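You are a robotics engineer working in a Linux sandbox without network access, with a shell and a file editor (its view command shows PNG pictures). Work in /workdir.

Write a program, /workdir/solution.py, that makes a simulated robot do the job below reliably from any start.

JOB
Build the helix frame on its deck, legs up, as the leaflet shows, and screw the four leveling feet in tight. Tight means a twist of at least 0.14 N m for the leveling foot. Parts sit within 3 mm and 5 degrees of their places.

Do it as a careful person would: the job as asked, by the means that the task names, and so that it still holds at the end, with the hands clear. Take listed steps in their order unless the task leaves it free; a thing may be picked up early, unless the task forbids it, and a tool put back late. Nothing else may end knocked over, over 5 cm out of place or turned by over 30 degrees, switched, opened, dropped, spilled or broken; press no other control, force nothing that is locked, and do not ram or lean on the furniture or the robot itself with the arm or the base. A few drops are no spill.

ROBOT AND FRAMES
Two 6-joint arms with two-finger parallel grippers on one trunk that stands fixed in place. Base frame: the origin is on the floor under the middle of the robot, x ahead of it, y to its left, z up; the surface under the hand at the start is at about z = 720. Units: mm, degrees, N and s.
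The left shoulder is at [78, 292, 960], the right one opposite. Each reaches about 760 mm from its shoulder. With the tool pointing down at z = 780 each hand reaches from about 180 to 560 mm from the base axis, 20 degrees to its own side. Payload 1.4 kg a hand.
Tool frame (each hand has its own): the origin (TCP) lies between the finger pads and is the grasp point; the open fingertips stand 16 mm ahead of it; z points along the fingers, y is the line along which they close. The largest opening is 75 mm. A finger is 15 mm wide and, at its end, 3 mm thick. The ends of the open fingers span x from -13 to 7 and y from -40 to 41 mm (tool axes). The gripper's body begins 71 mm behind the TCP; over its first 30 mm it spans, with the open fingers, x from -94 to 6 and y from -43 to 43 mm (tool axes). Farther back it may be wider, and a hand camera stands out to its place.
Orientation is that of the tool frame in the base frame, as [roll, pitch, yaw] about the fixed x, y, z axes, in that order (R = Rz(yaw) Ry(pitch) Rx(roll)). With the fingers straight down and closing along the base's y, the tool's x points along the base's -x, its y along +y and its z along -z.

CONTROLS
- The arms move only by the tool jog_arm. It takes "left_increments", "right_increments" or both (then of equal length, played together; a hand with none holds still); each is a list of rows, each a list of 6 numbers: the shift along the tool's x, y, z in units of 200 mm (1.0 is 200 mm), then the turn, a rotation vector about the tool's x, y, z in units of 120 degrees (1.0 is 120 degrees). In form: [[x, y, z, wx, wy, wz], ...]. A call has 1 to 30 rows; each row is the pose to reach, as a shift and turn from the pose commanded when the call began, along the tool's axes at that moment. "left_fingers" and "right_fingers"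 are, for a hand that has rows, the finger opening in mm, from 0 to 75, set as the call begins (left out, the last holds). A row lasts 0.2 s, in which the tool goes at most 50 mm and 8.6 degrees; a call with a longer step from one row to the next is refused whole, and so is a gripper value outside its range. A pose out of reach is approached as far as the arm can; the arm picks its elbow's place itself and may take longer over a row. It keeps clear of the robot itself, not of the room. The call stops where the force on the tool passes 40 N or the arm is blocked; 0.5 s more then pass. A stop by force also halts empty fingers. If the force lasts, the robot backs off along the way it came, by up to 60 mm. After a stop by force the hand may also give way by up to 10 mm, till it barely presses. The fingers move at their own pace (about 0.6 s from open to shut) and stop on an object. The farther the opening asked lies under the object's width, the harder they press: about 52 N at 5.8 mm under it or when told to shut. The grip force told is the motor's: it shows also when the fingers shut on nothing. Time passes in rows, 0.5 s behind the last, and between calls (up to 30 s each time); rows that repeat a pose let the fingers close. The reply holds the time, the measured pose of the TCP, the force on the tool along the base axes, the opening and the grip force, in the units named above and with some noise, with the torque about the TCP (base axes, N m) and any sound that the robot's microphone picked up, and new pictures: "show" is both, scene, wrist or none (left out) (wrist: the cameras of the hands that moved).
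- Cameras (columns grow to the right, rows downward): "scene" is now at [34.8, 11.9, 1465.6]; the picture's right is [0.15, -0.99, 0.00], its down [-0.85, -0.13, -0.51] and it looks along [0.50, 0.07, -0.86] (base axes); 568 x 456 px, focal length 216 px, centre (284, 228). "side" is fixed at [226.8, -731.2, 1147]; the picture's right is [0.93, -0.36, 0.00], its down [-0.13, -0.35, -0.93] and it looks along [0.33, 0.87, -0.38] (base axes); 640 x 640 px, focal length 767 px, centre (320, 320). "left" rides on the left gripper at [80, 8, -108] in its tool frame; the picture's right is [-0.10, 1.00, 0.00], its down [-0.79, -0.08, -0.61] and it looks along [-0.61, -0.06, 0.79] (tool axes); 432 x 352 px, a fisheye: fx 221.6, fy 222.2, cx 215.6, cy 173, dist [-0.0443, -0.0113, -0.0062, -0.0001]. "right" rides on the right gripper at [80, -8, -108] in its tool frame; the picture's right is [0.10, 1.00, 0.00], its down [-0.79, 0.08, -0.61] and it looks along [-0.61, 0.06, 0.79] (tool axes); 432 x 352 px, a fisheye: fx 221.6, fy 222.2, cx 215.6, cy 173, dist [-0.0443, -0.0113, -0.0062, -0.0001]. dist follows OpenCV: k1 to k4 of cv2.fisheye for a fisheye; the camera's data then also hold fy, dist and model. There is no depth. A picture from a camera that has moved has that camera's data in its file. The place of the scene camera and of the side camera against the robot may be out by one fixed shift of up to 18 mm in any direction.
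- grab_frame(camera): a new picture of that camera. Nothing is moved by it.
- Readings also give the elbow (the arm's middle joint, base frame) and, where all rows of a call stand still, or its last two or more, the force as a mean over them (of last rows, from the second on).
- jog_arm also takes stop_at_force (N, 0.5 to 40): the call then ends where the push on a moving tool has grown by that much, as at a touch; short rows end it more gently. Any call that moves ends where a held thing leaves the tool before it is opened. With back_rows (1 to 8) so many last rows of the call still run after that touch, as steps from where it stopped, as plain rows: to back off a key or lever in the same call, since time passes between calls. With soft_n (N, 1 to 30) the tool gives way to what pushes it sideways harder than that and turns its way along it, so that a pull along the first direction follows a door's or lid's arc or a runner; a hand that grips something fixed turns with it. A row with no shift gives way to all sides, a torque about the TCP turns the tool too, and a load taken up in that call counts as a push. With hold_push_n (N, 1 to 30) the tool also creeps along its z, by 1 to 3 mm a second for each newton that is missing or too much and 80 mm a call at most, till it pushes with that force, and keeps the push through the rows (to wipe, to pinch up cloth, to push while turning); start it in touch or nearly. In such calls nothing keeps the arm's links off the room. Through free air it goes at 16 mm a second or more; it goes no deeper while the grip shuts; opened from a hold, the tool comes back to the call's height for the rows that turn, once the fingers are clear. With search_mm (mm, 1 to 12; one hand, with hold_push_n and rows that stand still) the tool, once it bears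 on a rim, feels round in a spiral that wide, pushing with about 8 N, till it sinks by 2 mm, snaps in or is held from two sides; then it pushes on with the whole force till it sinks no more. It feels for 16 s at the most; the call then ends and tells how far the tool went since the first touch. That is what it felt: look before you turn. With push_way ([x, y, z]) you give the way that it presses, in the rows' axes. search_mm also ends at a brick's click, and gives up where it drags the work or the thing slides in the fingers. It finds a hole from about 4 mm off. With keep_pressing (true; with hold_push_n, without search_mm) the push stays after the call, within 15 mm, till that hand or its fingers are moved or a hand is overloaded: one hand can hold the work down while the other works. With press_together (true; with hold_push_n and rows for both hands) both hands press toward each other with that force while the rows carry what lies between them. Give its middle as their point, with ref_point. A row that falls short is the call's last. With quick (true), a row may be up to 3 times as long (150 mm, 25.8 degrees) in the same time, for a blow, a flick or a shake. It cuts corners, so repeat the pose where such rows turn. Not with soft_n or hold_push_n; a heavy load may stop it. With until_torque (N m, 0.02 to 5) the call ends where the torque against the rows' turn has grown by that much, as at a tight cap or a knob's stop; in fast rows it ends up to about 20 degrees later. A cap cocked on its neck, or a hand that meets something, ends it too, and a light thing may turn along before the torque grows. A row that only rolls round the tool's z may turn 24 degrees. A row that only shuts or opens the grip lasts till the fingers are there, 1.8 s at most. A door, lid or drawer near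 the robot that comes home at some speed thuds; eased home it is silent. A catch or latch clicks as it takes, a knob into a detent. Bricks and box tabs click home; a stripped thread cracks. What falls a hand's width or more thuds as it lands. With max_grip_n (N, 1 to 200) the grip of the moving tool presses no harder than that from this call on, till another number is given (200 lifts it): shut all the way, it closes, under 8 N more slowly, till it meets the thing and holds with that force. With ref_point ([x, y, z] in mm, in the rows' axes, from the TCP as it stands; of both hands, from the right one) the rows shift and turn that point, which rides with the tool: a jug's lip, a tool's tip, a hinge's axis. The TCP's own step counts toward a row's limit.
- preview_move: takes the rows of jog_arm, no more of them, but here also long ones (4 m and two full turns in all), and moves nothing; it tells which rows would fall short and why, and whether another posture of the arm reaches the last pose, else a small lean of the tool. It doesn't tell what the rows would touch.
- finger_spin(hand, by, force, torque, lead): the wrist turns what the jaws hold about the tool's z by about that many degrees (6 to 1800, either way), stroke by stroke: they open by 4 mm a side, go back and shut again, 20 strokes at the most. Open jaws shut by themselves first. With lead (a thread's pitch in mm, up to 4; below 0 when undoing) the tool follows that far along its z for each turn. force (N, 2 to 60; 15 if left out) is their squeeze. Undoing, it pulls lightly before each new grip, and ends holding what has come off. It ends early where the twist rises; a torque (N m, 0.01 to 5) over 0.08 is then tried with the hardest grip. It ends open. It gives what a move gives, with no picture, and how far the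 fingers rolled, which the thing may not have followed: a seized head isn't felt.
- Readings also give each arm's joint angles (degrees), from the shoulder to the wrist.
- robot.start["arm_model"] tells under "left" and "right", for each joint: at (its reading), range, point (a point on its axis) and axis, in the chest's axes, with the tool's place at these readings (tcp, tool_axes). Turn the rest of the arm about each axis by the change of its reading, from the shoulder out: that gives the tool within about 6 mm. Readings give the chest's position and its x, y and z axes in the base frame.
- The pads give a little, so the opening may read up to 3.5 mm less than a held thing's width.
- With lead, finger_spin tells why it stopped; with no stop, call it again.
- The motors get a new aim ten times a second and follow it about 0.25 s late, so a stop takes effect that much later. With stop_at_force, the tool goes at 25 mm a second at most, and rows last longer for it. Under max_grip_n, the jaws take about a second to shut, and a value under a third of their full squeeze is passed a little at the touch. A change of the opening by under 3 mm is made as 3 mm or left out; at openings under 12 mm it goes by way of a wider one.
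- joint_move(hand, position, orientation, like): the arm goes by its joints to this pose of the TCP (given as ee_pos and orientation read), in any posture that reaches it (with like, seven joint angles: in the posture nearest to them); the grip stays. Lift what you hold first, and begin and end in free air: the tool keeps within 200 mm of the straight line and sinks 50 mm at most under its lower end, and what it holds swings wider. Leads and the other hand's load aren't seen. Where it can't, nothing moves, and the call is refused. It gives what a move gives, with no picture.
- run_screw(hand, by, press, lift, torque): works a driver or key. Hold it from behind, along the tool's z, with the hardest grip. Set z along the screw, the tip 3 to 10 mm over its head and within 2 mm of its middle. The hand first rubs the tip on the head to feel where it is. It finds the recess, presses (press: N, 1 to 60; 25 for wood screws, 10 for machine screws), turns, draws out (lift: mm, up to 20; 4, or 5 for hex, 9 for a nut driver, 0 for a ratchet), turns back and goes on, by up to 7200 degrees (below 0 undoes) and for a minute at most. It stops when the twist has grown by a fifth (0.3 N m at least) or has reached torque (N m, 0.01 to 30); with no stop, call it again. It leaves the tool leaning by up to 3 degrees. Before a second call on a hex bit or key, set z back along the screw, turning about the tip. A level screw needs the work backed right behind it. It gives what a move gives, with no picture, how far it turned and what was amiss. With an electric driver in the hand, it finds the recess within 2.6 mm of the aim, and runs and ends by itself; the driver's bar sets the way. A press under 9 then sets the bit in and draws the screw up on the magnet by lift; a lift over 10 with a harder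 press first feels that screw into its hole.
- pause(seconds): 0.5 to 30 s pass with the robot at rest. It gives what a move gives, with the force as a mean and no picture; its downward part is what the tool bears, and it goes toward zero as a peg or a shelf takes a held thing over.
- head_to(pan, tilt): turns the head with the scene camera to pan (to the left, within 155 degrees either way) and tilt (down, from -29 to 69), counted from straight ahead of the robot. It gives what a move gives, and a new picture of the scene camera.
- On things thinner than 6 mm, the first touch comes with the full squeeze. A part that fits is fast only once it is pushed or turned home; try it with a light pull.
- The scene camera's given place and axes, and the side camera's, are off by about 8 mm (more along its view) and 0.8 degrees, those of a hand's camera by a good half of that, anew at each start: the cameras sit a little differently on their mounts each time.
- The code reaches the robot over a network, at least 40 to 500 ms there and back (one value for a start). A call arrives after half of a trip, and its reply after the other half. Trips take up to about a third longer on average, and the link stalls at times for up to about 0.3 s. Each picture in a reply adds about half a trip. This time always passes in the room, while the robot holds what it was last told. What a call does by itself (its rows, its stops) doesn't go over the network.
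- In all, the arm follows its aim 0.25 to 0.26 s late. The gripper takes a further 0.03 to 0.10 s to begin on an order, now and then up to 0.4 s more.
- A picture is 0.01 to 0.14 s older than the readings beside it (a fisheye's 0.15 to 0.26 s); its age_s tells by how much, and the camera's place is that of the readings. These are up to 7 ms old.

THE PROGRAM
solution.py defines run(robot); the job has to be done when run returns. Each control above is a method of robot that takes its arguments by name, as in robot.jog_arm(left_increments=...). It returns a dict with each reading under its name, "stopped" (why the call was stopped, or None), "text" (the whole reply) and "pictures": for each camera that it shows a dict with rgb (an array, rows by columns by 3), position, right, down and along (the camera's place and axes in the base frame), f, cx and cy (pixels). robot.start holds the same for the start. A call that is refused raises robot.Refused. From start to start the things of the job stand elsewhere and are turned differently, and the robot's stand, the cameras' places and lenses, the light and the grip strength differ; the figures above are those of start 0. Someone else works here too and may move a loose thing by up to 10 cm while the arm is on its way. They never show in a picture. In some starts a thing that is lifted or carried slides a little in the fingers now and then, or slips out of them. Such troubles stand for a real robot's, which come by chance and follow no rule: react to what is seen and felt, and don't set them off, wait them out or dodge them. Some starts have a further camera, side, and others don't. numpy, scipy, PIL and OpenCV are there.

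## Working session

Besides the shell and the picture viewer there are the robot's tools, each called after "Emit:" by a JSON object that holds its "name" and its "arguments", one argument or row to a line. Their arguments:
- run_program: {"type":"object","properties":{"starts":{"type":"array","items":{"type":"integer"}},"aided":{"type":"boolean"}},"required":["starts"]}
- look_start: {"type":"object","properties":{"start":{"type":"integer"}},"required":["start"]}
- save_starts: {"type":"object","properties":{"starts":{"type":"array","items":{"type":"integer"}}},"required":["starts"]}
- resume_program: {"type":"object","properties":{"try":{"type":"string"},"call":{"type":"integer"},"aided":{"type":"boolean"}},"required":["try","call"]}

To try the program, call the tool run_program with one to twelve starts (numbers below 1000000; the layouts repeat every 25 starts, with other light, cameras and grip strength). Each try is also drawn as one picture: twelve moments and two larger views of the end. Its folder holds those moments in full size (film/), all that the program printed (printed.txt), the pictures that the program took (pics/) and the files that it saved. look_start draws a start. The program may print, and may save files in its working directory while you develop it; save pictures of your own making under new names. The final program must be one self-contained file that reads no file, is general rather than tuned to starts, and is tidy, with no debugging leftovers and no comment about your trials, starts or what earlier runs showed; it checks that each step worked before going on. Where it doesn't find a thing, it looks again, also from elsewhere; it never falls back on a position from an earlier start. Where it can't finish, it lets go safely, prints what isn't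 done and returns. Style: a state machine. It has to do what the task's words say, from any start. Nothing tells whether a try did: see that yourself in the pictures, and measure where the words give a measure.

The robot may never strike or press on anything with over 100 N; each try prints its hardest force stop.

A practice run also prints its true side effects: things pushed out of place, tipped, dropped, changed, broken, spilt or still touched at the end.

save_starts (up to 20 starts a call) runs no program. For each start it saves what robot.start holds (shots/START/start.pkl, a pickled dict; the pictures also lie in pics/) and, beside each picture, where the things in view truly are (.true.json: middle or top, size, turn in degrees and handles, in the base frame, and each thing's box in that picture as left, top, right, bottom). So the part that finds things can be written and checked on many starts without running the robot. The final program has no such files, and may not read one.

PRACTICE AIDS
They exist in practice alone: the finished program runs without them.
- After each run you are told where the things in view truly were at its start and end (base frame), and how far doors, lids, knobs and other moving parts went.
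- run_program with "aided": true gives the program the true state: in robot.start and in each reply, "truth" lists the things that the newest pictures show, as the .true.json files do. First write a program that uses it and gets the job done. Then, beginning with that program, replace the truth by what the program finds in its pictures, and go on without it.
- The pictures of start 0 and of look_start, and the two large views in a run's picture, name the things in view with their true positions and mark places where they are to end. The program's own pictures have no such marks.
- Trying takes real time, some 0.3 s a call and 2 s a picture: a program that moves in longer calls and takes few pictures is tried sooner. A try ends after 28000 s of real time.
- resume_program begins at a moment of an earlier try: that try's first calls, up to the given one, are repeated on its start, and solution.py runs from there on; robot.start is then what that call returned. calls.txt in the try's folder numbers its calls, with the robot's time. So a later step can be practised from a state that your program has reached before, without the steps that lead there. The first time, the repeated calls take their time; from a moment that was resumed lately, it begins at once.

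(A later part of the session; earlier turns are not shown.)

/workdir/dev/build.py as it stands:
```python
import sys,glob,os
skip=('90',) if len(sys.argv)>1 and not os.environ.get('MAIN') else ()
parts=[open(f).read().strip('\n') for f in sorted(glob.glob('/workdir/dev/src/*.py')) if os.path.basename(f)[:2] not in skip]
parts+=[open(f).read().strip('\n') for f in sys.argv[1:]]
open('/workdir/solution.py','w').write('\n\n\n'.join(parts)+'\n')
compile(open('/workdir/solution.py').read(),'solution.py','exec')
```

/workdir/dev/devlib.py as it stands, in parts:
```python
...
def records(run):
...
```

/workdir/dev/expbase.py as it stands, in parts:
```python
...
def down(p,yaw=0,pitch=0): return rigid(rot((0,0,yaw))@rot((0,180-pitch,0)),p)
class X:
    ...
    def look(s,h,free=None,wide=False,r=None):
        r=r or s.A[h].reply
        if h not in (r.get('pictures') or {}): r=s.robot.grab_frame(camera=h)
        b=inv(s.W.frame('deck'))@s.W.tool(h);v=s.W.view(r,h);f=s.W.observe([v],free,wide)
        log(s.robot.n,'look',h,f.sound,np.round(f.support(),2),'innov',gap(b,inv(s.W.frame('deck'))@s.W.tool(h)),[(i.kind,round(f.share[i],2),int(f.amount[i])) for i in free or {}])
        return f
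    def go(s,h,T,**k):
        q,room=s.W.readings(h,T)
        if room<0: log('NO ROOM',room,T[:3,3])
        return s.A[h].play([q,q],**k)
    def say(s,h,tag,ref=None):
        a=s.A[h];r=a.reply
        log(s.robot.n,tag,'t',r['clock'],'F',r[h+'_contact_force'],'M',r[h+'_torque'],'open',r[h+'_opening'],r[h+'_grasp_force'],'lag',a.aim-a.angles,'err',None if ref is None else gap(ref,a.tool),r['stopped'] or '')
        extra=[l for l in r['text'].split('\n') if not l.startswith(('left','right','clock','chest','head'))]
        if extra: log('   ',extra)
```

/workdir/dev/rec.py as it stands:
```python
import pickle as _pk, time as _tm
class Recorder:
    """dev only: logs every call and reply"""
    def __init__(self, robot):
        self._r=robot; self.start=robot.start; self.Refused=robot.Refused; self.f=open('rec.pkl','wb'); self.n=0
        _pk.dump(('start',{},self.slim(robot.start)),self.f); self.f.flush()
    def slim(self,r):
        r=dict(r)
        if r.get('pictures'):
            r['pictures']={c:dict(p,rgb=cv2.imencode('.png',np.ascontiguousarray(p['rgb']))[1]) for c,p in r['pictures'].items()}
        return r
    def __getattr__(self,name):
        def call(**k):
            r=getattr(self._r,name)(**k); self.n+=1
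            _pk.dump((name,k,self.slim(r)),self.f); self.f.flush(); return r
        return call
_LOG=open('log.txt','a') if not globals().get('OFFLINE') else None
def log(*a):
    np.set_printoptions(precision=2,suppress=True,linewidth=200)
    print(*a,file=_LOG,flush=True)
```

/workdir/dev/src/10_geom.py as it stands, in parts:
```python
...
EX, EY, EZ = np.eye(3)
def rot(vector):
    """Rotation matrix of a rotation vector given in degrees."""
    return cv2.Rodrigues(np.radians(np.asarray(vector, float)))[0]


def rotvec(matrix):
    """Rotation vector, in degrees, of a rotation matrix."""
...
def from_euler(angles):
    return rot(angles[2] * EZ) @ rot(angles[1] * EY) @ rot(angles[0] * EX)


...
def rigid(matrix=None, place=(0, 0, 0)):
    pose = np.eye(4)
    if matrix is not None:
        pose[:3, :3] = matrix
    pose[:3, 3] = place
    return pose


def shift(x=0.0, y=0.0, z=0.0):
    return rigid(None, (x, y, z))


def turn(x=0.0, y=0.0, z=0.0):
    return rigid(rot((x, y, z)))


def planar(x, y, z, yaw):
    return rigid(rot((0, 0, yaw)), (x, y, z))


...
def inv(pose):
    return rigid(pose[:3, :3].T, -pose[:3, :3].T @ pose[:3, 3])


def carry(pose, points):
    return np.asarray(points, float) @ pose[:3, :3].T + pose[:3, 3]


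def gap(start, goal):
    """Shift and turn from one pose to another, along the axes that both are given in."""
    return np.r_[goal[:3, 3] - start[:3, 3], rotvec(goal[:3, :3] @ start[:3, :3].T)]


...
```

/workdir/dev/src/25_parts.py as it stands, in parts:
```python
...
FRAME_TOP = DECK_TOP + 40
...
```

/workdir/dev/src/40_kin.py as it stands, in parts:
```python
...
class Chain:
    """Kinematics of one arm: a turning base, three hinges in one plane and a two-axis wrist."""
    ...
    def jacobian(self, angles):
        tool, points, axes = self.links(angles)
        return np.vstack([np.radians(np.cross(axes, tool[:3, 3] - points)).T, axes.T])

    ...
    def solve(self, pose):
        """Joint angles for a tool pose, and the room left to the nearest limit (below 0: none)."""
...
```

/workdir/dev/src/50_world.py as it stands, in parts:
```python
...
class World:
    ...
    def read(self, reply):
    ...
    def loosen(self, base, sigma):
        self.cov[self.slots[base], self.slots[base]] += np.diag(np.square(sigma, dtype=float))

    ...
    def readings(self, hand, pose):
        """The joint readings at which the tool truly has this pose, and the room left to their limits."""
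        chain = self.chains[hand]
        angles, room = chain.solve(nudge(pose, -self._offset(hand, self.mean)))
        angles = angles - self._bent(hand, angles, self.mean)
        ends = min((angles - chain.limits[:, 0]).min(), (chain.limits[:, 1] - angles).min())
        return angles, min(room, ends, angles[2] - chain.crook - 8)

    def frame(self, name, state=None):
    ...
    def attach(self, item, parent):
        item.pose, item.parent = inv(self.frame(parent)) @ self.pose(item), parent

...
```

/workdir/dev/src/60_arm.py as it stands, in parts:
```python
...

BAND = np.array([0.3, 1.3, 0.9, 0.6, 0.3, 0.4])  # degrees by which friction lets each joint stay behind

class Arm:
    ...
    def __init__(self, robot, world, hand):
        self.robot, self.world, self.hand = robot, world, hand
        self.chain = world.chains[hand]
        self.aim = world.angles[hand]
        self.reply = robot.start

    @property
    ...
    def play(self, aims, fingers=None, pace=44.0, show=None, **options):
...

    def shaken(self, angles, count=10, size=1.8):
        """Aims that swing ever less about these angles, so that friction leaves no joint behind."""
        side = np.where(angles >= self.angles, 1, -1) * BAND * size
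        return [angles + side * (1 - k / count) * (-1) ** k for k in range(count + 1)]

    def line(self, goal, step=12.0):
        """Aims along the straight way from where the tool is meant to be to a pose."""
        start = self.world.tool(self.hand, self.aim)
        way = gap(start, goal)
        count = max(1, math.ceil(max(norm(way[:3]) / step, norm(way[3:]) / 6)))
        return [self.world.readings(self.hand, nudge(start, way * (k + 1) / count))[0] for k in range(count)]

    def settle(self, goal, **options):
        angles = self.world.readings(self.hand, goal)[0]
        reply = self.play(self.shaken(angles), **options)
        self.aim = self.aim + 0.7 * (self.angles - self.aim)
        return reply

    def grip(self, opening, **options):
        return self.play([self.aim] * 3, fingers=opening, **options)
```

```bash
cd /workdir/runs; grep stair 007_start6/log.txt; for s in 18 2 21; do grep stair 007_start$s/log.txt | sed -n '10p;12p;22p;24p'; done; python3 - <<'E'
import re,glob,numpy as np
np.set_printoptions(precision=2,suppress=True,linewidth=200)
for m in range(5):
  for f in sorted(glob.glob('/workdir/runs/007*/log.txt')):
    E=np.array([[float(x) for x in re.findall(r'-?\d+\.?\d*',l)[1:]] for l in open(f) if l.startswith('m %d'%m)])
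    print(m,E.mean(0)[:9],E.std(0)[:9])
E
```

```text
stair -2.0 [-0.16 -1.21 -0.87 -0.47 -0.51 -0.47] [0.7, 0.3, -0.7] [0.04, 0.03, 0.01]
stair -1.66 [-0.08 -0.71 -0.36 -0.1  -0.3  -0.24] [-2.9, 1.2, -1.2] [-0.03, -0.06, 0.0]
stair -1.32 [-0.11 -0.3   0.02  0.36 -0.07 -0.01] [2.9, -2.7, 1.6] [0.06, 0.04, -0.04]
stair -0.98 [ 0.11  0.05 -0.09  0.37  0.13  0.17] [-2.5, 2.0, -0.4] [-0.05, -0.05, 0.0]
stair -0.64 [ 0.1   0.41 -0.07  0.4   0.39  0.29] [-1.3, 0.5, 0.0] [0.0, -0.02, 0.03]
stair -0.3 [-0.01  0.7   0.15  0.66  0.22  0.27] [-1.9, 2.4, -0.8] [-0.09, -0.03, 0.03]
stair 0.04 [0.11 0.81 0.24 0.61 0.23 0.16] [-0.2, 0.3, 0.7] [-0.05, -0.01, -0.02]
stair 0.38 [0.2  0.94 0.12 0.68 0.52 0.44] [0.7, -0.7, 0.4] [-0.01, 0.01, -0.03]
stair 0.72 [0.22 0.71 0.26 0.49 0.56 0.32] [0.5, 0.8, 0.2] [-0.08, 0.01, -0.01]
stair 1.06 [0.25 0.75 0.11 0.61 0.49 0.18] [-2.2, 2.3, -0.1] [-0.1, -0.05, -0.08]
stair 1.4 [0.28 0.6  0.27 0.22 0.64 0.45] [0.9, 0.0, 0.7] [-0.03, -0.02, -0.03]
stair 1.74 [0.34 0.88 0.35 0.58 0.55 0.26] [2.1, -0.8, 0.7] [-0.02, 0.03, -0.02]
stair 2.08 [0.29 0.64 0.62 0.52 0.52 0.49] [0.9, 0.1, -0.1] [0.0, 0.02, -0.04]
stair 2.0 [0.26 0.55 0.52 0.44 0.47 0.43] [-0.2, 0.6, 0.7] [-0.03, -0.01, -0.03]
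stair 1.66 [0.2  0.17 0.09 0.09 0.3  0.21] [-0.2, 1.6, -0.4] [-0.02, -0.04, 0.03]
stair 1.32 [ 0.12 -0.21 -0.21 -0.27  0.11 -0.02] [-1.6, 1.0, -0.3] [-0.02, -0.01, -0.01]
stair 0.98 [ 0.01 -0.61 -0.16 -0.5  -0.11 -0.22] [0.3, 1.0, -1.6] [0.02, 0.0, 0.01]
stair 0.64 [ 0.14 -0.83 -0.32 -0.33 -0.25 -0.2 ] [-0.8, -0.3, -0.6] [0.05, -0.04, 0.03]
stair 0.3 [-0.05 -0.88 -0.42 -0.45 -0.52 -0.29] [-2.1, 1.4, -0.1] [0.02, -0.02, 0.03]
stair -0.04 [-0.08 -1.04 -0.35 -0.57 -0.53 -0.29] [-0.4, 0.7, -2.0] [0.01, -0.01, 0.05]
stair -0.38 [-0.07 -1.05 -0.06 -0.65 -0.55 -0.32] [0.3, 0.0, -0.4] [0.0, 0.03, 0.04]
stair -0.72 [-0.18 -1.11 -0.43 -0.66 -0.64 -0.26] [-0.8, 0.8, -0.4] [0.07, -0.06, 0.06]
stair -1.06 [-0.2  -1.1  -0.22 -0.71 -0.43 -0.1 ] [0.3, -1.1, -1.6] [0.05, -0.01, -0.01]
stair -1.4 [-0.25 -1.2  -0.38 -0.84 -0.53 -0.46] [0.8, -0.1, -1.1] [0.06, 0.03, -0.01]
stair -1.74 [-0.22 -0.94 -0.46 -0.59 -0.41 -0.32] [0.7, 0.2, -1.1] [0.03, 0.02, 0.01]
stair -2.08 [-0.28 -1.08 -0.42 -0.53 -0.63 -0.3 ] [0.5, -1.3, -0.1] [0.03, -0.01, 0.0]
stair 1.06 [0.11 0.82 0.21 0.45 0.65 0.18] [2.1, -1.5, 1.3] [-0.02, -0.01, -0.02]
stair 1.74 [ 0.12  0.66 -0.09  0.45  0.47  0.22] [0.0, -1.7, 1.0] [-0.01, 0.01, 0.01]
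stair -0.72 [-0.16 -1.1  -0.34 -0.42 -0.45 -0.49] [-1.8, 1.1, -1.5] [0.02, -0.04, 0.03]
stair -1.4 [-0.3  -1.18  0.08 -0.46 -0.64 -0.26] [1.4, -0.2, 0.1] [0.03, 0.01, 0.02]
stair 1.06 [0.24 0.81 0.26 0.53 0.45 0.48] [2.4, -0.8, 0.5] [-0.02, 0.02, -0.02]
stair 1.74 [0.28 0.74 0.01 0.49 0.56 0.59] [3.2, -2.4, 1.1] [-0.02, 0.01, -0.01]
stair -0.72 [-0.28 -1.26 -0.09 -0.5  -0.54 -0.37] [-4.0, 2.0, -2.2] [-0.01, -0.05, 0.01]
stair -1.4 [-0.16 -1.5   0.38 -0.72 -0.37 -0.47] [-1.0, 0.4, -1.7] [0.02, -0.02, -0.01]
stair 1.06 [0.14 0.74 0.28 0.22 0.46 0.45] [-1.4, -1.3, -0.4] [0.02, -0.05, 0.02]
stair 1.74 [0.2  0.89 0.09 0.36 0.5  0.47] [-2.4, -2.6, -0.1] [0.06, -0.01, 0.01]
stair -0.72 [-0.15 -0.91 -0.58 -0.12 -0.44 -0.37] [2.6, 3.3, 0.0] [-0.03, 0.06, -0.01]
stair -1.4 [-0.28 -0.84 -0.59 -0.1  -0.52 -0.25] [-1.2, -0.1, -0.9] [-0.03, -0.05, 0.0]
0 [ 0.01  0.09 -0.03  0.04 -0.04 -0.   -0.21 -0.05 -0.47] [0.07 0.02 0.23 0.14 0.09 0.15 0.6  0.42 0.92]
0 [ 0.07  0.08  0.15 -0.09 -0.02  0.14 -0.69 -0.43 -1.3 ] [0.11 0.11 0.43 0.15 0.07 0.14 1.07 0.91 2.05]
0 [ 0.09  0.28 -0.04  0.02 -0.    0.08 -0.54  0.41 -1.67] [0.1  0.28 0.2  0.21 0.06 0.06 0.56 0.62 2.01]
0 [-0.01  0.1   0.08  0.03  0.01  0.01 -0.42  0.38 -0.9 ] [0.06 0.14 0.18 0.2  0.06 0.05 0.93 0.34 0.73]
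1 [ 0.02  0.21  0.21 -0.01 -0.05 -0.04 -1.1   0.48 -2.11] [0.05 0.12 0.24 0.2  0.02 0.13 0.51 0.31 0.87]
1 [ 0.08 -0.01  0.35 -0.25  0.02  0.02 -0.45 -0.4  -1.34] [0.1  0.11 0.34 0.25 0.09 0.15 0.73 1.02 1.15]
1 [ 0.04  0.11  0.25 -0.    0.    0.11 -1.23 -0.48 -1.56] [0.09 0.13 0.26 0.19 0.04 0.09 0.93 0.55 0.78]
1 [-0.01  0.08  0.05 -0.03  0.01  0.   -0.1   0.17 -0.75] [0.09 0.06 0.16 0.07 0.1  0.06 0.95 0.4  0.75]
2 [-0.01  0.07  0.11  0.   -0.05 -0.02 -0.5   0.29 -0.86] [0.05 0.15 0.13 0.06 0.03 0.14 0.25 0.44 0.84]
2 [ 0.05  0.07  0.36 -0.19  0.11  0.03 -0.63  0.25 -1.92] [0.07 0.05 0.18 0.16 0.12 0.08 0.36 0.54 0.5 ]
2 [ 0.09  0.19  0.18 -0.16  0.02 -0.06 -0.56  0.21 -1.99] [0.08 0.07 0.16 0.09 0.06 0.09 0.31 0.78 0.71]
2 [-0.01  0.02  0.45 -0.29 -0.02 -0.02 -0.69  0.58 -1.98] [0.09 0.08 0.16 0.16 0.08 0.06 0.65 0.39 0.84]
3 [ 0.03  0.04  0.07 -0.1  -0.04  0.09 -0.14 -0.42 -0.56] [0.07 0.22 0.36 0.27 0.07 0.13 1.55 0.79 1.33]
3 [ 0.04 -0.03  0.17  0.01  0.11  0.04 -0.59  0.26 -0.42] [0.08 0.18 0.6  0.51 0.11 0.19 1.48 0.6  2.17]
3 [ 0.07  0.11 -0.06  0.17 -0.11 -0.07 -0.89  0.27 -0.37] [0.08 0.17 0.33 0.2  0.11 0.14 1.29 1.15 0.61]
3 [ 0.01  0.07  0.03 -0.04 -0.03  0.01 -0.11 -0.15 -0.62] [0.05 0.15 0.35 0.11 0.04 0.1  1.01 0.87 1.28]
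4 [-0.01 -0.19  0.23  0.04 -0.09 -0.08 -0.9   0.49  0.48] [0.07 0.18 0.14 0.17 0.17 0.12 0.82 0.56 1.16]
4 [-0.02  0.02  0.18  0.15 -0.09 -0.09 -1.18  0.56 -0.82] [0.05 0.37 0.32 0.37 0.15 0.17 1.03 0.75 1.63]
4 [ 0.05 -0.15  0.4   0.07 -0.05 -0.01 -1.95 -0.72 -0.47] [0.1  0.11 0.23 0.15 0.17 0.11 1.   0.58 0.48]
4 [ 0.02 -0.07  0.28  0.05  0.03  0.02 -1.23  0.78 -0.62] [0.05 0.13 0.18 0.06 0.14 0.12 0.54 0.58 0.59]
```

```bash
cd /workdir/dev; python3 - <<'E'
p='src/60_arm.py';s=open(p).read()
s=s.replace('''BAND = np.array([0.3, 1.3, 0.9, 0.6, 0.3, 0.4])  # degrees by which friction lets each joint stay behind''',
'''SHAKE = np.array([0.3, 1.2, -1.1, 1.0, 0.6, 0.7])  # a swing, in degrees, that just frees each joint from its friction''')
a=s.index('    def shaken');b=s.index('    def line')
s=s[:a]+'''    def shaken(self, poses, sizes=1.2):
        """Aims that swing about these poses, so that friction leaves no joint behind."""
        sizes = np.broadcast_to(sizes, len(poses))
        return [self.world.readings(self.hand, pose)[0] + self.droop + SHAKE * size * (-1) ** k
                for k, (pose, size) in enumerate(zip(poses, sizes))]

'''+s[b:]
a=s.index('    def settle');b=s.index('    def grip')
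s=s[:a]+'''    def settle(self, goal, **options):
        """Brings the tool to rest on a pose in free air, and learns how far it droops there."""
        wanted = self.world.readings(self.hand, goal)[0]
        reply = self.play(self.shaken([goal] * 14, [*np.linspace(1.6, 0.6, 13), 0]), **options)
        self.droop = self.droop + 0.6 * (wanted - self.angles)
        return reply

'''+s[b:]
s=s.replace('''        self.reply = robot.start
''','''        self.droop = np.array([0, -0.08, -0.25, 0.15, 0, 0])
        self.reply = robot.start
''')
open(p,'w').write(s)
E
cat >> expbase.py <<'E'
def twistof(T): return gap(np.eye(4),T)
def keyframes(keys,fn):
    out=[];last=np.array(keys[0][1],float)
    for n,v in keys:
        out+=[fn(*(last+(np.array(v)-last)*(k+1)/n)) for k in range(n)];last=np.array(v,float)
    return out
def pick_joist(x,h,j,seatfn,ss=(-20,-40,20,40)):
    W=x.W;a=x.A[h];best=None
    for s_ in ss:
        for tilt in(0,10,20):
            for flip in(0,180):
                G=down((s_,0,-8),0,tilt);S=seatfn()@turn(z=flip)
                sc=min(15,*[W.readings(h,shift(z=u)@P@G)[1] for P in(W.pose(j),S) for u in(0,70)])-abs(s_+30)*.02-tilt*.1
                if best is None or sc>best[0]: best=sc,G,flip,s_,tilt
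    _,G,flip=best[:3];log('grasp',best[0],best[2:])
    x.go(h,shift(z=45)@W.pose(j)@G,fingers=30,show='wrist');x.look(h,{j:np.array([3,.5,0,0,0,.3])})
    T=W.pose(j)@G
    a.play(a.line(T));a.settle(T,show='wrist');x.look(h);x.say(h,'at joist',W.pose(j)@G)
    a.grip(0);W.attach(j,h)
    P=inv(j.pose);e=rotvec(P[:3,:3]@G[:3,:3].T);P=rigid(rot((0,e[1],0))@G[:3,:3],P[:3,3]*(1,0,1));j.pose=inv(P)
    a.play(a.line(shift(z=70)@a.tool))
    return G,flip
INHAND=np.array([1,.1,1,.1,.5,.1])
E
cat > exp4.py <<'E'
def run(robot):
    x=X(robot);W=x.W;h='left';a=x.A[h]
    D=lambda:W.frame('deck')
    for p,yaw in(((0,130,0),-60),((-20,230,0),-20)):
        x.go(h,down(D()[:3,3]+p+170*EZ,yaw),show='wrist');x.look(h,wide=True)
    j=x.K['joist rack'][1]
    G,flip=pick_joist(x,h,j,lambda:D()@shift(z=FRAME_TOP))
    seat=lambda:D()@shift(z=FRAME_TOP)@turn(z=flip)
    x.go(h,shift(z=60)@seat()@inv(j.pose),show='wrist');x.look(h,{j:INHAND*(4,1,4,1,4,1)});log('inhand',gap(inv(G),j.pose))
    a.play(a.line(shift(z=18)@seat()@inv(j.pose)));a.settle(shift(z=15)@seat()@inv(j.pose),show='wrist');x.look(h,{j:INHAND});log('at',twistof(inv(seat())@W.pose(j)))
    p=np.array([75,4.5,-47])
    for e in((0,0,0),(1.5,1.5,.5),(-1.5,1.5,-.5),(1.5,-1.5,-.5),(-1.5,-1.5,.5)):
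        for m in 'ABC':
            def tool(dx,dy,dz,roll,pitch):
                return seat()@planar(e[0],e[1],0,e[2])@shift(*(p+(dx,dy,dz)))@turn(y=pitch)@turn(x=-roll)@shift(*-p)@inv(j.pose)
            if m=='A':
                poses=keyframes([(4,(0,0,12,0,0)),(6,(0,0,4,0,0))],tool)+[tool(r*math.cos(t),r*math.sin(t),4,0,0) for r,t in zip(np.linspace(1,5,30),np.arange(30)*.75)]
                poses+=keyframes([(1,(0,0,4,0,0)),(5,(0,0,-1,0,0))],tool);size=1.3
            else:
                poses=keyframes([(5,(-3,-3,11,8,2)),(5,(-3,-3,4,8,2)),(9,(4,4,4,8,2)),(4,(4,4,4,8,0)),(7,(3,3,3,0,0)),(6,(0,0,-1,0,0))],tool);size=1.3 if m=='B' else .9
            a.play(a.shaken(poses,size)+[W.readings(h,poses[-1])[0]+a.droop]);r=a.reply
            log('RES',m,e,twistof(inv(seat())@W.pose(j)),r[h+'_contact_force'])
            d0=D()
            up=keyframes([(1,(0,0,2,0,0)),(7,(0,0,15,0,0))],lambda *v:seat()@shift(*v[:3])@inv(j.pose))
            a.play(a.shaken(up));W.loosen('deck',(1,1,.3));a.settle(up[-1],show='wrist');x.look(h,{j:INHAND});log('at',twistof(inv(seat())@W.pose(j)),'deck',gap(d0,D()),'inhand',gap(inv(G),j.pose))
E
python3 build.py rec.py expbase.py exp4.py
```

```text
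(no output)
```

Emit:
{"name": "run_program", "arguments": {
  "starts": [6,43,2]
}}

```text
start 6: the program ran to its end; ended at 258 s after 73 calls; force stops 0; side effects: frame long2 is still touched; picture: runs/008_start6/film.png
truly, at the start (base frame, mm): frame deck middle [447.0, 3.0, 740.0], turned -91.0 degrees; long joist middle [433.0, 293.0, 751.0], turned 1.0 degrees; cross joist middle [431.0, 419.0, 755.0], turned 1.0 degrees; long joist middle [434.0, 251.0, 751.0], turned 1.0 degrees; cross joist middle [432.0, 377.0, 755.0], turned 1.0 degrees; long joist middle [435.0, 209.0, 751.0], turned 1.0 degrees; cross joist middle [433.0, 335.0, 755.0], turned 1.0 degrees; frame leg middle [311.0, -347.0, 776.0], turned -91.0 degrees; frame leg middle [381.0, -348.0, 776.0], turned -91.0 degrees; frame leg middle [451.0, -350.0, 776.0], turned -91.0 degrees; frame leg middle [521.0, -352.0, 776.0], turned -91.0 degrees; leveling foot middle [331.0, -297.0, 739.0], turned -134.0 degrees; leveling foot middle [324.0, -202.0, 739.0], turned 55.0 degrees; leveling foot middle [538.0, -193.0, 733.0], turned -175.0 degrees; leveling foot middle [485.0, -208.0, 739.0], turned 142.0 degrees; leg rack middle [418.0, -299.0, 731.0], turned -91.0 degrees
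truly, at the end (base frame, mm): frame deck middle [463.0, -6.0, 740.0], turned -92.0 degrees; long joist middle [433.0, 293.0, 751.0], turned 1.0 degrees; cross joist middle [431.0, 419.0, 755.0], turned 1.0 degrees; long joist middle [434.0, 251.0, 751.0], turned 1.0 degrees; cross joist middle [432.0, 377.0, 755.0], turned 1.0 degrees; long joist middle [464.0, -6.0, 761.0], turned -92.0 degrees; cross joist middle [433.0, 335.0, 755.0], turned 1.0 degrees; frame leg middle [311.0, -347.0, 776.0], turned -91.0 degrees; frame leg middle [381.0, -348.0, 776.0], turned -91.0 degrees; frame leg middle [451.0, -350.0, 776.0], turned -91.0 degrees; frame leg middle [521.0, -352.0, 776.0], turned -91.0 degrees; leveling foot middle [331.0, -297.0, 739.0], turned -134.0 degrees; leveling foot middle [324.0, -202.0, 739.0], turned 55.0 degrees; leveling foot middle [538.0, -193.0, 733.0], turned -175.0 degrees; leveling foot middle [485.0, -208.0, 739.0], turned 142.0 degrees; helix frame leaflet middle [740.0, 4.0, 853.0], turned -96.0 degrees

start 43: the program ran to its end; ended at 262 s after 73 calls; force stops 0; side effects: frame long2 is still touched; picture: runs/008_start43/film.png
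truly, at the start (base frame, mm): frame deck middle [390.0, 50.0, 740.0], turned -90.0 degrees; long joist middle [371.0, 359.0, 751.0], turned -5.0 degrees; cross joist middle [382.0, 485.0, 755.0], turned -5.0 degrees; long joist middle [368.0, 318.0, 751.0], turned -5.0 degrees; cross joist middle [378.0, 443.0, 755.0], turned -5.0 degrees; long joist middle [364.0, 276.0, 751.0], turned -5.0 degrees; cross joist middle [375.0, 401.0, 755.0], turned -5.0 degrees; frame leg middle [279.0, -315.0, 776.0], turned -87.0 degrees; frame leg middle [349.0, -312.0, 776.0], turned -87.0 degrees; frame leg middle [419.0, -308.0, 776.0], turned -87.0 degrees; frame leg middle [488.0, -305.0, 776.0], turned -87.0 degrees; leveling foot middle [275.0, -245.0, 739.0], turned -72.0 degrees; leveling foot middle [408.0, -155.0, 733.0], turned 29.0 degrees; leveling foot middle [363.0, -265.0, 739.0], turned -28.0 degrees; leveling foot middle [479.0, -178.0, 739.0], turned 138.0 degrees; leg rack middle [381.0, -260.0, 731.0], turned -87.0 degrees
truly, at the end (base frame, mm): frame deck middle [390.0, 50.0, 740.0], turned -90.0 degrees; long joist middle [371.0, 359.0, 751.0], turned -5.0 degrees; cross joist middle [382.0, 485.0, 755.0], turned -5.0 degrees; long joist middle [368.0, 318.0, 751.0], turned -5.0 degrees; cross joist middle [378.0, 443.0, 755.0], turned -5.0 degrees; long joist middle [390.0, 52.0, 761.0], turned -90.0 degrees; cross joist middle [375.0, 401.0, 755.0], turned -5.0 degrees; frame leg middle [279.0, -315.0, 776.0], turned -87.0 degrees; frame leg middle [349.0, -312.0, 776.0], turned -87.0 degrees; frame leg middle [419.0, -308.0, 776.0], turned -87.0 degrees; frame leg middle [488.0, -305.0, 776.0], turned -87.0 degrees; leveling foot middle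 [275.0, -245.0, 739.0], turned -72.0 degrees; leveling foot middle [408.0, -155.0, 733.0], turned 29.0 degrees; leveling foot middle [363.0, -265.0, 739.0], turned -28.0 degrees; leveling foot middle [479.0, -178.0, 739.0], turned 138.0 degrees; leg rack middle [381.0, -260.0, 731.0], turned -87.0 degrees

start 2: the program ran to its end; ended at 275 s after 73 calls; force stops 0; side effects: frame long2 is still touched; picture: runs/008_start2/film.png
truly, at the start (base frame, mm): frame deck middle [375.0, -62.0, 740.0], turned -178.0 degrees; long joist middle [379.0, 237.0, 751.0], turned 3.0 degrees; cross joist middle [372.0, 362.0, 755.0], turned 3.0 degrees; long joist middle [382.0, 195.0, 751.0], turned 3.0 degrees; cross joist middle [375.0, 320.0, 755.0], turned 3.0 degrees; long joist middle [384.0, 153.0, 751.0], turned 3.0 degrees; cross joist middle [377.0, 278.0, 755.0], turned 3.0 degrees; frame leg middle [247.0, -393.0, 776.0], turned -103.0 degrees; frame leg middle [315.0, -408.0, 776.0], turned -103.0 degrees; frame leg middle [384.0, -424.0, 776.0], turned -103.0 degrees; frame leg middle [452.0, -439.0, 776.0], turned -103.0 degrees; leveling foot middle [274.0, -257.0, 739.0], turned 176.0 degrees; leveling foot middle [332.0, -358.0, 739.0], turned 28.0 degrees; leveling foot middle [465.0, -376.0, 741.0], turned -23.0 degrees; leveling foot middle [419.0, -271.0, 733.0], turned -7.0 degrees; leg rack middle [361.0, -367.0, 731.0], turned -103.0 degrees
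truly, at the end (base frame, mm): frame deck middle [375.0, -62.0, 740.0], turned -178.0 degrees; long joist middle [379.0, 237.0, 751.0], turned 3.0 degrees; cross joist middle [372.0, 362.0, 755.0], turned 3.0 degrees; long joist middle [382.0, 195.0, 751.0], turned 3.0 degrees; cross joist middle [375.0, 320.0, 755.0], turned 3.0 degrees; long joist middle [374.0, -60.0, 763.0], turned 2.0 degrees; cross joist middle [377.0, 278.0, 755.0], turned 3.0 degrees; frame leg middle [247.0, -393.0, 776.0], turned -103.0 degrees; frame leg middle [315.0, -408.0, 776.0], turned -103.0 degrees; frame leg middle [384.0, -424.0, 776.0], turned -103.0 degrees; frame leg middle [452.0, -439.0, 776.0], turned -103.0 degrees; leveling foot middle [274.0, -257.0, 739.0], turned 176.0 degrees; leveling foot middle [332.0, -358.0, 739.0], turned 28.0 degrees; leveling foot middle [465.0, -376.0, 741.0], turned -23.0 degrees; leveling foot middle [419.0, -271.0, 733.0], turned -7.0 degrees; leg rack middle [361.0, -367.0, 731.0], turned -103.0 degrees
```

```bash
cd /workdir/runs; for s in 6 43 2; do grep -E 'grasp|^inhand|RES|NO ROOM' 008_start$s/log.txt; done;  grep -E '^at' 008_start6/log.txt
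```

```text
grasp 14.8 (0, -20, 0)
inhand [ 0.58 -0.04 -0.92 -0.   -0.37 -0.05]
RES A (0, 0, 0) [ 0.36  2.42  6.77  0.52 -0.49  0.02] [0.3, -0.2, 0.6]
RES B (0, 0, 0) [ 2.24  3.64  7.18  0.93 -0.63 -0.24] [-1.8, 2.4, 0.1]
RES C (0, 0, 0) [ 4.23  5.71  6.94  1.07 -0.71 -0.26] [0.4, -1.3, 1.0]
RES A (1.5, 1.5, 0.5) [ 2.57  3.75  5.82  0.53 -0.37  0.18] [1.6, -2.3, 1.3]
RES B (1.5, 1.5, 0.5) [ 5.91  6.43  5.67  1.18 -1.07  0.27] [4.4, -2.9, 2.9]
RES C (1.5, 1.5, 0.5) [ 2.38  3.82  5.44  0.18 -0.34  0.29] [-2.7, 1.8, 2.0]
RES A (-1.5, 1.5, -0.5) [ 0.52  6.37  5.49  1.03 -0.41 -0.76] [3.3, -4.1, 1.4]
RES B (-1.5, 1.5, -0.5) [ 1.56  8.99  5.43  1.4  -0.84 -0.8 ] [4.3, -4.6, 3.7]
RES C (-1.5, 1.5, -0.5) [ 1.13  5.84  6.23  1.18 -0.49 -0.99] [2.6, -1.4, 2.0]
RES A (1.5, -1.5, -0.5) [ 2.13  0.13  5.59  0.68 -0.3  -0.67] [-4.9, 3.9, 1.2]
RES B (1.5, -1.5, -0.5) [ 6.67  2.5   5.26  0.99 -1.02 -1.02] [0.3, -0.5, 2.9]
RES C (1.5, -1.5, -0.5) [ 4.35  4.09  5.9   1.41 -0.42 -0.72] [4.4, -4.3, 3.7]
RES A (-1.5, -1.5, 0.5) [ 0.2   0.27  3.05  0.4  -0.57  0.3 ] [-0.3, -0.8, 0.2]
RES B (-1.5, -1.5, 0.5) [ 1.89  4.32  5.24  1.33 -0.57  0.09] [5.0, -3.9, 3.5]
RES C (-1.5, -1.5, 0.5) [ 3.87  4.76  5.9   1.17 -1.28  0.32] [4.3, -4.7, 3.6]
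grasp 14.8 (0, -20, 0)
inhand [ 0.12 -0.03 -0.39 -0.   -0.31 -0.04]
RES A (0, 0, 0) [ 1.65 -1.    0.47 -0.09 -0.5  -0.2 ] [-0.6, 0.5, 0.2]
RES B (0, 0, 0) [ 0.23 -0.34  1.13 -0.21 -0.35 -0.  ] [-1.2, 0.5, 0.8]
RES C (0, 0, 0) [ 3.79  4.36  7.01  1.   -0.48 -0.28] [2.4, -2.6, 4.2]
RES A (1.5, 1.5, 0.5) [1.81 2.59 6.66 0.66 0.1  0.24] [-1.0, 1.0, 2.4]
RES B (1.5, 1.5, 0.5) [ 1.06 -0.43  0.42 -0.33 -0.04  0.17] [-2.3, 1.9, 0.0]
RES C (1.5, 1.5, 0.5) [ 4.37  4.74  6.94  0.72 -0.5   0.42] [0.8, -0.5, 3.3]
RES A (-1.5, 1.5, -0.5) [-1.08  4.04  6.02  0.65 -0.24 -0.6 ] [0.0, -0.6, 2.8]
RES B (-1.5, 1.5, -0.5) [ 0.76  3.91  6.91  0.93 -0.47 -0.89] [0.3, 0.5, 2.5]
RES C (-1.5, 1.5, -0.5) [ 0.58  4.82  7.15  0.84 -0.77 -0.51] [-0.2, 0.6, 3.8]
RES A (1.5, -1.5, -0.5) [ 0.38 -0.64  4.14  0.39  0.07 -0.33] [-0.1, -0.2, 0.9]
RES B (1.5, -1.5, -0.5) [ 2.21  0.78  6.76  0.44 -0.36 -0.76] [-3.4, 2.0, 0.6]
RES C (1.5, -1.5, -0.5) [ 3.86  2.59  6.83  0.78 -0.58 -0.65] [-0.1, 0.2, 2.4]
RES A (-1.5, -1.5, 0.5) [-1.07 -0.97  1.28  0.31 -0.55  0.2 ] [-1.5, 1.0, -0.3]
RES B (-1.5, -1.5, 0.5) [ 0.39  1.28  6.05  0.95 -0.43  0.22] [-0.9, 0.5, 2.8]
RES C (-1.5, -1.5, 0.5) [ 0.11 -0.47  0.93  0.13 -0.47  0.23] [0.4, -1.9, -0.1]
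grasp 14.8 (0, -40, 0)
inhand [ 0.41  0.   -0.17 -0.   -0.78  0.02]
RES A (0, 0, 0) [ 0.15 -0.67  0.81 -0.18 -0.12 -0.17] [0.4, -0.3, -0.2]
RES B (0, 0, 0) [ 3.59  0.25  6.5  -0.66 -0.43  0.08] [-3.4, 3.6, 1.1]
RES C (0, 0, 0) [ 2.78 -1.02  6.44 -0.65 -0.37 -0.07] [1.1, -0.5, 2.0]
RES A (1.5, 1.5, 0.5) [ 0.08  0.31 -0.17 -0.62  0.31  0.19] [-2.7, 3.2, 0.2]
RES B (1.5, 1.5, 0.5) [ 4.78  3.41  5.96 -0.58 -0.29  0.4 ] [-0.5, 0.3, 2.5]
RES C (1.5, 1.5, 0.5) [ 4.47  1.78  5.95 -0.77 -0.19  0.28] [0.5, 0.2, 1.4]
RES A (-1.5, 1.5, -0.5) [-0.93 -1.01  1.65 -0.45  0.   -0.57] [-0.5, -1.2, 0.0]
RES B (-1.5, 1.5, -0.5) [ 1.64  1.39  6.   -0.61 -0.39 -0.63] [-2.8, 2.8, 1.1]
RES C (-1.5, 1.5, -0.5) [ 0.11  2.07  5.54 -0.48 -0.33 -0.74] [0.1, -0.5, 3.2]
RES A (1.5, -1.5, -0.5) [-0.17  0.39 -1.2   0.02  0.72 -0.22] [-2.6, 2.8, 1.2]
RES B (1.5, -1.5, -0.5) [ 3.57 -0.21  4.78 -0.32  0.02 -0.68] [-2.0, 2.7, 2.5]
RES C (1.5, -1.5, -0.5) [ 2.84 -1.55  4.42 -0.31 -0.01 -0.77] [1.0, -0.6, 1.2]
RES A (-1.5, -1.5, 0.5) [-0.27 -2.2   4.26 -0.65  0.05  0.17] [1.2, -1.1, 1.7]
RES B (-1.5, -1.5, 0.5) [-0.53 -0.6   3.86 -0.11 -0.11  0.18] [-1.3, 3.1, 0.4]
RES C (-1.5, -1.5, 0.5) [ 0.93 -0.1   4.01 -0.44 -0.18  0.34] [-0.7, 1.4, 2.7]
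at [-0.5  -1.55 11.25 -0.27  0.22  0.04]
at [-1.02 -1.94 13.26 -0.36  0.17  0.02] deck [ 0.33 -0.37  0.    0.    0.    0.04] inhand [ 0.58 -0.05 -0.65 -0.   -0.51 -0.05]
at [-1.41 -2.2  15.09  0.13 -0.26 -0.05] deck [ 1.3  -0.87  0.    0.    0.    0.07] inhand [ 0.57 -0.04 -0.39 -0.   -0.64 -0.02]
at [-1.79 -2.23 15.58 -0.05  0.3  -0.03] deck [ 0.94 -1.06  0.    0.    0.   -0.02] inhand [ 0.58 -0.05 -0.53 -0.   -0.61 -0.04]
at [ 1.33  1.81 16.97  0.41 -0.22 -0.18] deck [ 0.32 -0.27  0.    0.    0.   -0.05] inhand [ 0.57 -0.05 -0.43 -0.   -0.67 -0.03]
at [-3.17 -5.97 16.67  0.05 -0.22  0.77] deck [ 4.37 -2.95  0.    0.    0.   -0.56] inhand [ 0.58 -0.06 -0.59 -0.   -0.63 -0.05]
at [ -6.89 -10.93  10.75  -0.84   0.71  -0.02] deck [ 5.01 -3.17  0.    0.    0.    0.14] inhand [ 0.57 -0.04 -0.47 -0.   -0.72  0.  ]
at [ 0.21 -0.74 16.86  0.28 -0.21 -0.3 ] deck [ 2.57 -1.08  0.    0.    0.    0.08] inhand [ 0.57 -0.05 -0.58 -0.   -0.72 -0.  ]
at [-0.22  1.01 17.2   0.36 -0.25  0.03] deck [-0.47 -0.11  0.    0.    0.    0.  ] inhand [ 0.57 -0.06 -0.67 -0.   -0.72 -0.01]
at [-2.83 -3.55 11.58 -0.5   0.53 -0.17] deck [ 1.03 -0.53  0.    0.    0.    0.06] inhand [ 0.57 -0.07 -0.79 -0.   -0.7  -0.01]
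at [ 1.03  1.75 18.97  0.66 -0.35  0.06] deck [-0.29 -0.15  0.    0.    0.   -0.05] inhand [ 0.57 -0.08 -0.7  -0.   -0.77 -0.02]
at [-0.54 -3.88 12.21 -0.65  0.32 -0.04] deck [0.63 0.7  0.   0.   0.   0.01] inhand [ 0.58 -0.08 -0.99 -0.   -0.66 -0.03]
at [ 0.8   1.37 16.96  0.5  -0.33 -0.03] deck [-0.24 -0.43  0.    0.    0.   -0.04] inhand [ 0.58 -0.1  -1.01 -0.   -0.67 -0.05]
at [-2.87 -2.33  9.38 -0.63  0.55  0.35] deck [ 0.41 -0.29  0.    0.    0.   -0.06] inhand [ 0.57 -0.09 -0.86 -0.   -0.75 -0.03]
at [ 0.04 -0.49 16.91  0.13  0.1  -0.25] deck [ 0.17 -0.08  0.    0.    0.    0.05] inhand [ 0.58 -0.11 -1.04 -0.   -0.7  -0.05]
at [-0.6  -1.86 11.78 -0.42  0.26 -0.13] deck [ 0.94 -0.42  0.    0.    0.    0.01] inhand [ 0.58 -0.11 -1.15 -0.   -0.67 -0.05]
```

```bash
cd /workdir/dev; python3 - <<'E'
from devlib import *
for run in ('008_start6','008_start43'):
  R=records(run)
  st=R[0][2];K=Chain(st['arm_model']['left'],np.array(st['chest position']))
  cmd=None
  for i,(n,k,r) in enumerate(R[:45]):
    if n=='joint_move' and k['hand']=='left': cmd=rigid(from_euler(k['orientation']),k['position'])
    if n=='jog_arm':
        row=np.array(k['left_increments'][-1]);cmd=cmd@rigid(rot(row[3:]*120),row[:3]*200)
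        T=rigid(from_euler(r['left_orientation']),r['left_ee_pos'])
        if len(k['left_increments']) in(14,15) and 'show' in k: print(i,len(k['left_increments']),cmd[:3,3].round(1),gap(cmd,T).round(1),(K.solve(T)[0]-K.solve(cmd)[0]).round(2),r['clock']-R[i-1][2]['clock'])
E
which gcc cc g++ clang; python3 -c "import numba"
```

```text
8 14 [416.3 202.6 767.7] [-0.7  0.3 -0.8  0.1  0.2 -0.1] [ 0.    0.14 -0.    0.07  0.02 -0.11] 3.400000000000002
13 14 [444.3   7.8 780.7] [-1.3  0.8 -3.3  0.3  0.3  0.1] [ 0.05  0.38  0.06 -0.    0.05  0.11] 3.400000000000002
17 14 [445.4   7.7 783.3] [-2.2  1.1 -3.8  0.3  0.5  0.1] [ 0.04  0.32  0.3  -0.07 -0.07  0.13] 3.3999999999999986
21 14 [446.6   7.3 784. ] [-1.1  1.2 -3.7  0.2  0.4  0.1] [-0.07  0.31  0.25 -0.19 -0.13  0.04] 3.3999999999999986
25 14 [448.    6.6 784.1] [-1.8  1.  -1.4  0.3  0.2  0. ] [ 0.07 -0.07  0.49 -0.1   0.09  0.11] 3.4000000000000057
29 14 [449.5   5.2 783.8] [ 1.  -1.  -0.2 -0.1 -0.3 -0.1] [ 0.05  0.09 -0.13 -0.23  0.13 -0.1 ] 3.6000000000000085
33 14 [447.9   6.4 782.1] [ 1.1 -1.4  0.8 -0.4 -0.2 -0.1] [-0.01 -0.14  0.04 -0.35 -0.18 -0.14] 3.5
37 14 [452.2   4.1 781.1] [-2.6  1.5 -3.7  0.5  0.6  0.2] [ 0.06  0.53 -0.13  0.41  0.01  0.31] 3.3999999999999915
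41 14 [460.   -1.2 784. ] [ 1.9 -1.5  0.6 -0.2 -0.2 -0. ] [-0.03  0.42 -0.99  0.28 -0.05 -0.06] 3.3999999999999773
8 14 [345.2 276.  765.8] [ 0.1  0.2  0.4 -0.  -0.1 -0.1] [-0.02 -0.11  0.06 -0.02 -0.   -0.07] 3.5
13 14 [388.1  59.9 775.8] [-2.   2.2 -2.6  0.4  0.3  0.2] [-0.01  0.22  0.33 -0.02  0.13  0.15] 3.400000000000002
17 14 [389.6  59.4 777.8] [-1.8  1.7 -1.3  0.4  0.3 -0.1] [ 0.03  0.09  0.23  0.2   0.08 -0.1 ] 3.4000000000000057
21 14 [390.3  59.  777.1] [-1.   1.  -0.2  0.2  0.4  0. ] [-0.06  0.07 -0.06  0.37 -0.12 -0.01] 3.5
25 14 [389.7  59.5 776.8] [-0.6  1.2 -2.6  0.1  0.2  0.2] [-0.11  0.29  0.13 -0.17 -0.08  0.08] 3.4000000000000057
29 14 [389.9  59.4 778. ] [-2.2  1.6 -1.7  0.4  0.4 -0.1] [ 0.05  0.2   0.15  0.27  0.04 -0.  ] 3.5
33 14 [390.   58.9 778.1] [-1.4  1.2 -2.1  0.1  0.2 -0.2] [ 0.01  0.03  0.51 -0.34 -0.01 -0.16] 3.5
37 14 [389.6  59.7 778.6] [-1.3  1.3 -1.6  0.2  0.2 -0. ] [-0.01  0.05  0.35 -0.13  0.   -0.03] 3.3999999999999915
41 14 [389.5  59.6 778.5] [-0.4  1.1 -2.5  0.1  0.3  0.1] [-0.13  0.33  0.05 -0.09 -0.12 -0.06] 3.5which: no gcc in (/usr/local/sbin:/usr/local/bin:/usr/sbin:/usr/bin:/sbin:/bin)
which: no cc in (/usr/local/sbin:/usr/local/bin:/usr/sbin:/usr/bin:/sbin:/bin)
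which: no g++ in (/usr/local/sbin:/usr/local/bin:/usr/sbin:/usr/bin:/sbin:/bin)
which: no clang in (/usr/local/sbin:/usr/local/bin:/usr/sbin:/usr/bin:/sbin:/bin)
Traceback (most recent call last):
  File "<string>", line 1, in <module>
    import numba
ModuleNotFoundError: No module named 'numba'
```

```bash
cd /workdir/dev; sed -i 's/self.droop = self.droop + 0.6 \*/self.droop = self.droop + 0.35 */' src/60_arm.py; cat > exp5.py <<'E'
def run(robot):
    x=X(robot);W=x.W;h='left';a=x.A[h]
    D=lambda:W.frame('deck')
    x.go(h,down(D()[:3,3]+(-20,200,170),-30),show='wrist');x.look(h,wide=True)
    j=x.K['joist rack'][1]
    G,flip=pick_joist(x,h,j,lambda:D()@shift(z=FRAME_TOP))
    a.droop=a.droop+np.linalg.solve(a.chain.jacobian(a.angles),[1,0,1.3,0,0,0])
    seat=lambda:D()@shift(z=FRAME_TOP)@turn(z=flip)
    x.go(h,shift(z=60)@seat()@inv(j.pose),show='wrist');x.look(h,{j:INHAND*(4,1,4,1,4,1)});log('inhand',gap(inv(G),j.pose))
    a.play(a.line(shift(z=22)@seat()@inv(j.pose)));a.settle(shift(z=20)@seat()@inv(j.pose),show='wrist');x.look(h,{j:INHAND});log('at',twistof(inv(seat())@W.pose(j)))
    p=np.array([-45,4.5,-47])
    for e in((0,0,0),(1.2,1.2,.4),(-1.2,-1.2,-.4)):
        for m in 'ABCD':
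            def tool(dx,dy,dz,roll,pitch):
                return seat()@planar(e[0],e[1],0,e[2])@shift(*(p+(dx,dy,dz)))@turn(y=pitch)@turn(x=-roll)@shift(*-p)@inv(j.pose)
            size=1.0
            if m=='A': stages=[[(4,(-3,-3,13,10,0)),(6,(-3,-3,1,10,0)),(10,(9,-3,1,10,0))],[(1,(9,-3,1,10,0)),(8,(7,8,1,10,0))],[(1,(7,8,1,10,0)),(10,(5,6,0,-1,0)),(6,(2,2,-7,0,0))]]
            if m=='B': stages=[[(4,(-3,-3,15,10,0)),(6,(-3,-3,2,10,0))],[(1,(-3,-3,2,10,0)),(12,(8,7,2,10,0))],[(1,(8,7,2,10,0)),(10,(5,5,1,-1,0)),(6,(2,2,-7,0,0))]];p[0]=75
            if m=='C': stages=[[(4,(-3,-3,15,10,2)),(6,(-3,-3,2,10,2))],[(1,(-3,-3,2,10,2)),(12,(8,7,2,10,2))],[(1,(8,7,2,10,2)),(10,(5,5,1,-1,0)),(6,(2,2,-7,0,0))]];size=1.4
            if m=='D': stages=[[(5,(0,0,12,0,0)),(8,(0,0,3,0,0))],[(1,(0,0,3,0,0))]+[(1,(r*math.cos(t),r*math.sin(t),3.5,0,0)) for r,t in zip(np.linspace(2,5,28),np.arange(28)*.8)],[(2,(0,0,3,0,0)),(5,(0,0,-5,0,0))]];size=1.6
            for st in stages:
                poses=keyframes(st,tool);poses=poses+poses[-1:]*(len(poses)%2)
                a.play(a.shaken(poses+poses[-1:],[size]*len(poses)+[0]));r=a.reply
                P=inv(seat())@W.pose(j)
                log('  ',m,carry(P,(0,4.5,-47))-(0,4.5,-47),twistof(P)[3:],r[h+'_contact_force'])
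            d0=D();W.loosen('deck',(2,2,.5));x.look(h,{j:INHAND})
            log('RES',m,e,twistof(inv(seat())@W.pose(j)),'deck',gap(d0,D())[[0,1,5]])
            up=keyframes([(2,(0,0,2,0,0)),(6,(0,0,20,0,0))],lambda *v:seat()@shift(*v[:3])@inv(j.pose))
            a.play(a.shaken(up+up[-1:]*2,[1.2]*8+[0,0]),show='wrist');W.loosen('deck',(1,1,.3));x.look(h,{j:INHAND})
E
python3 build.py rec.py expbase.py exp5.py
```

```text
(no output)
```

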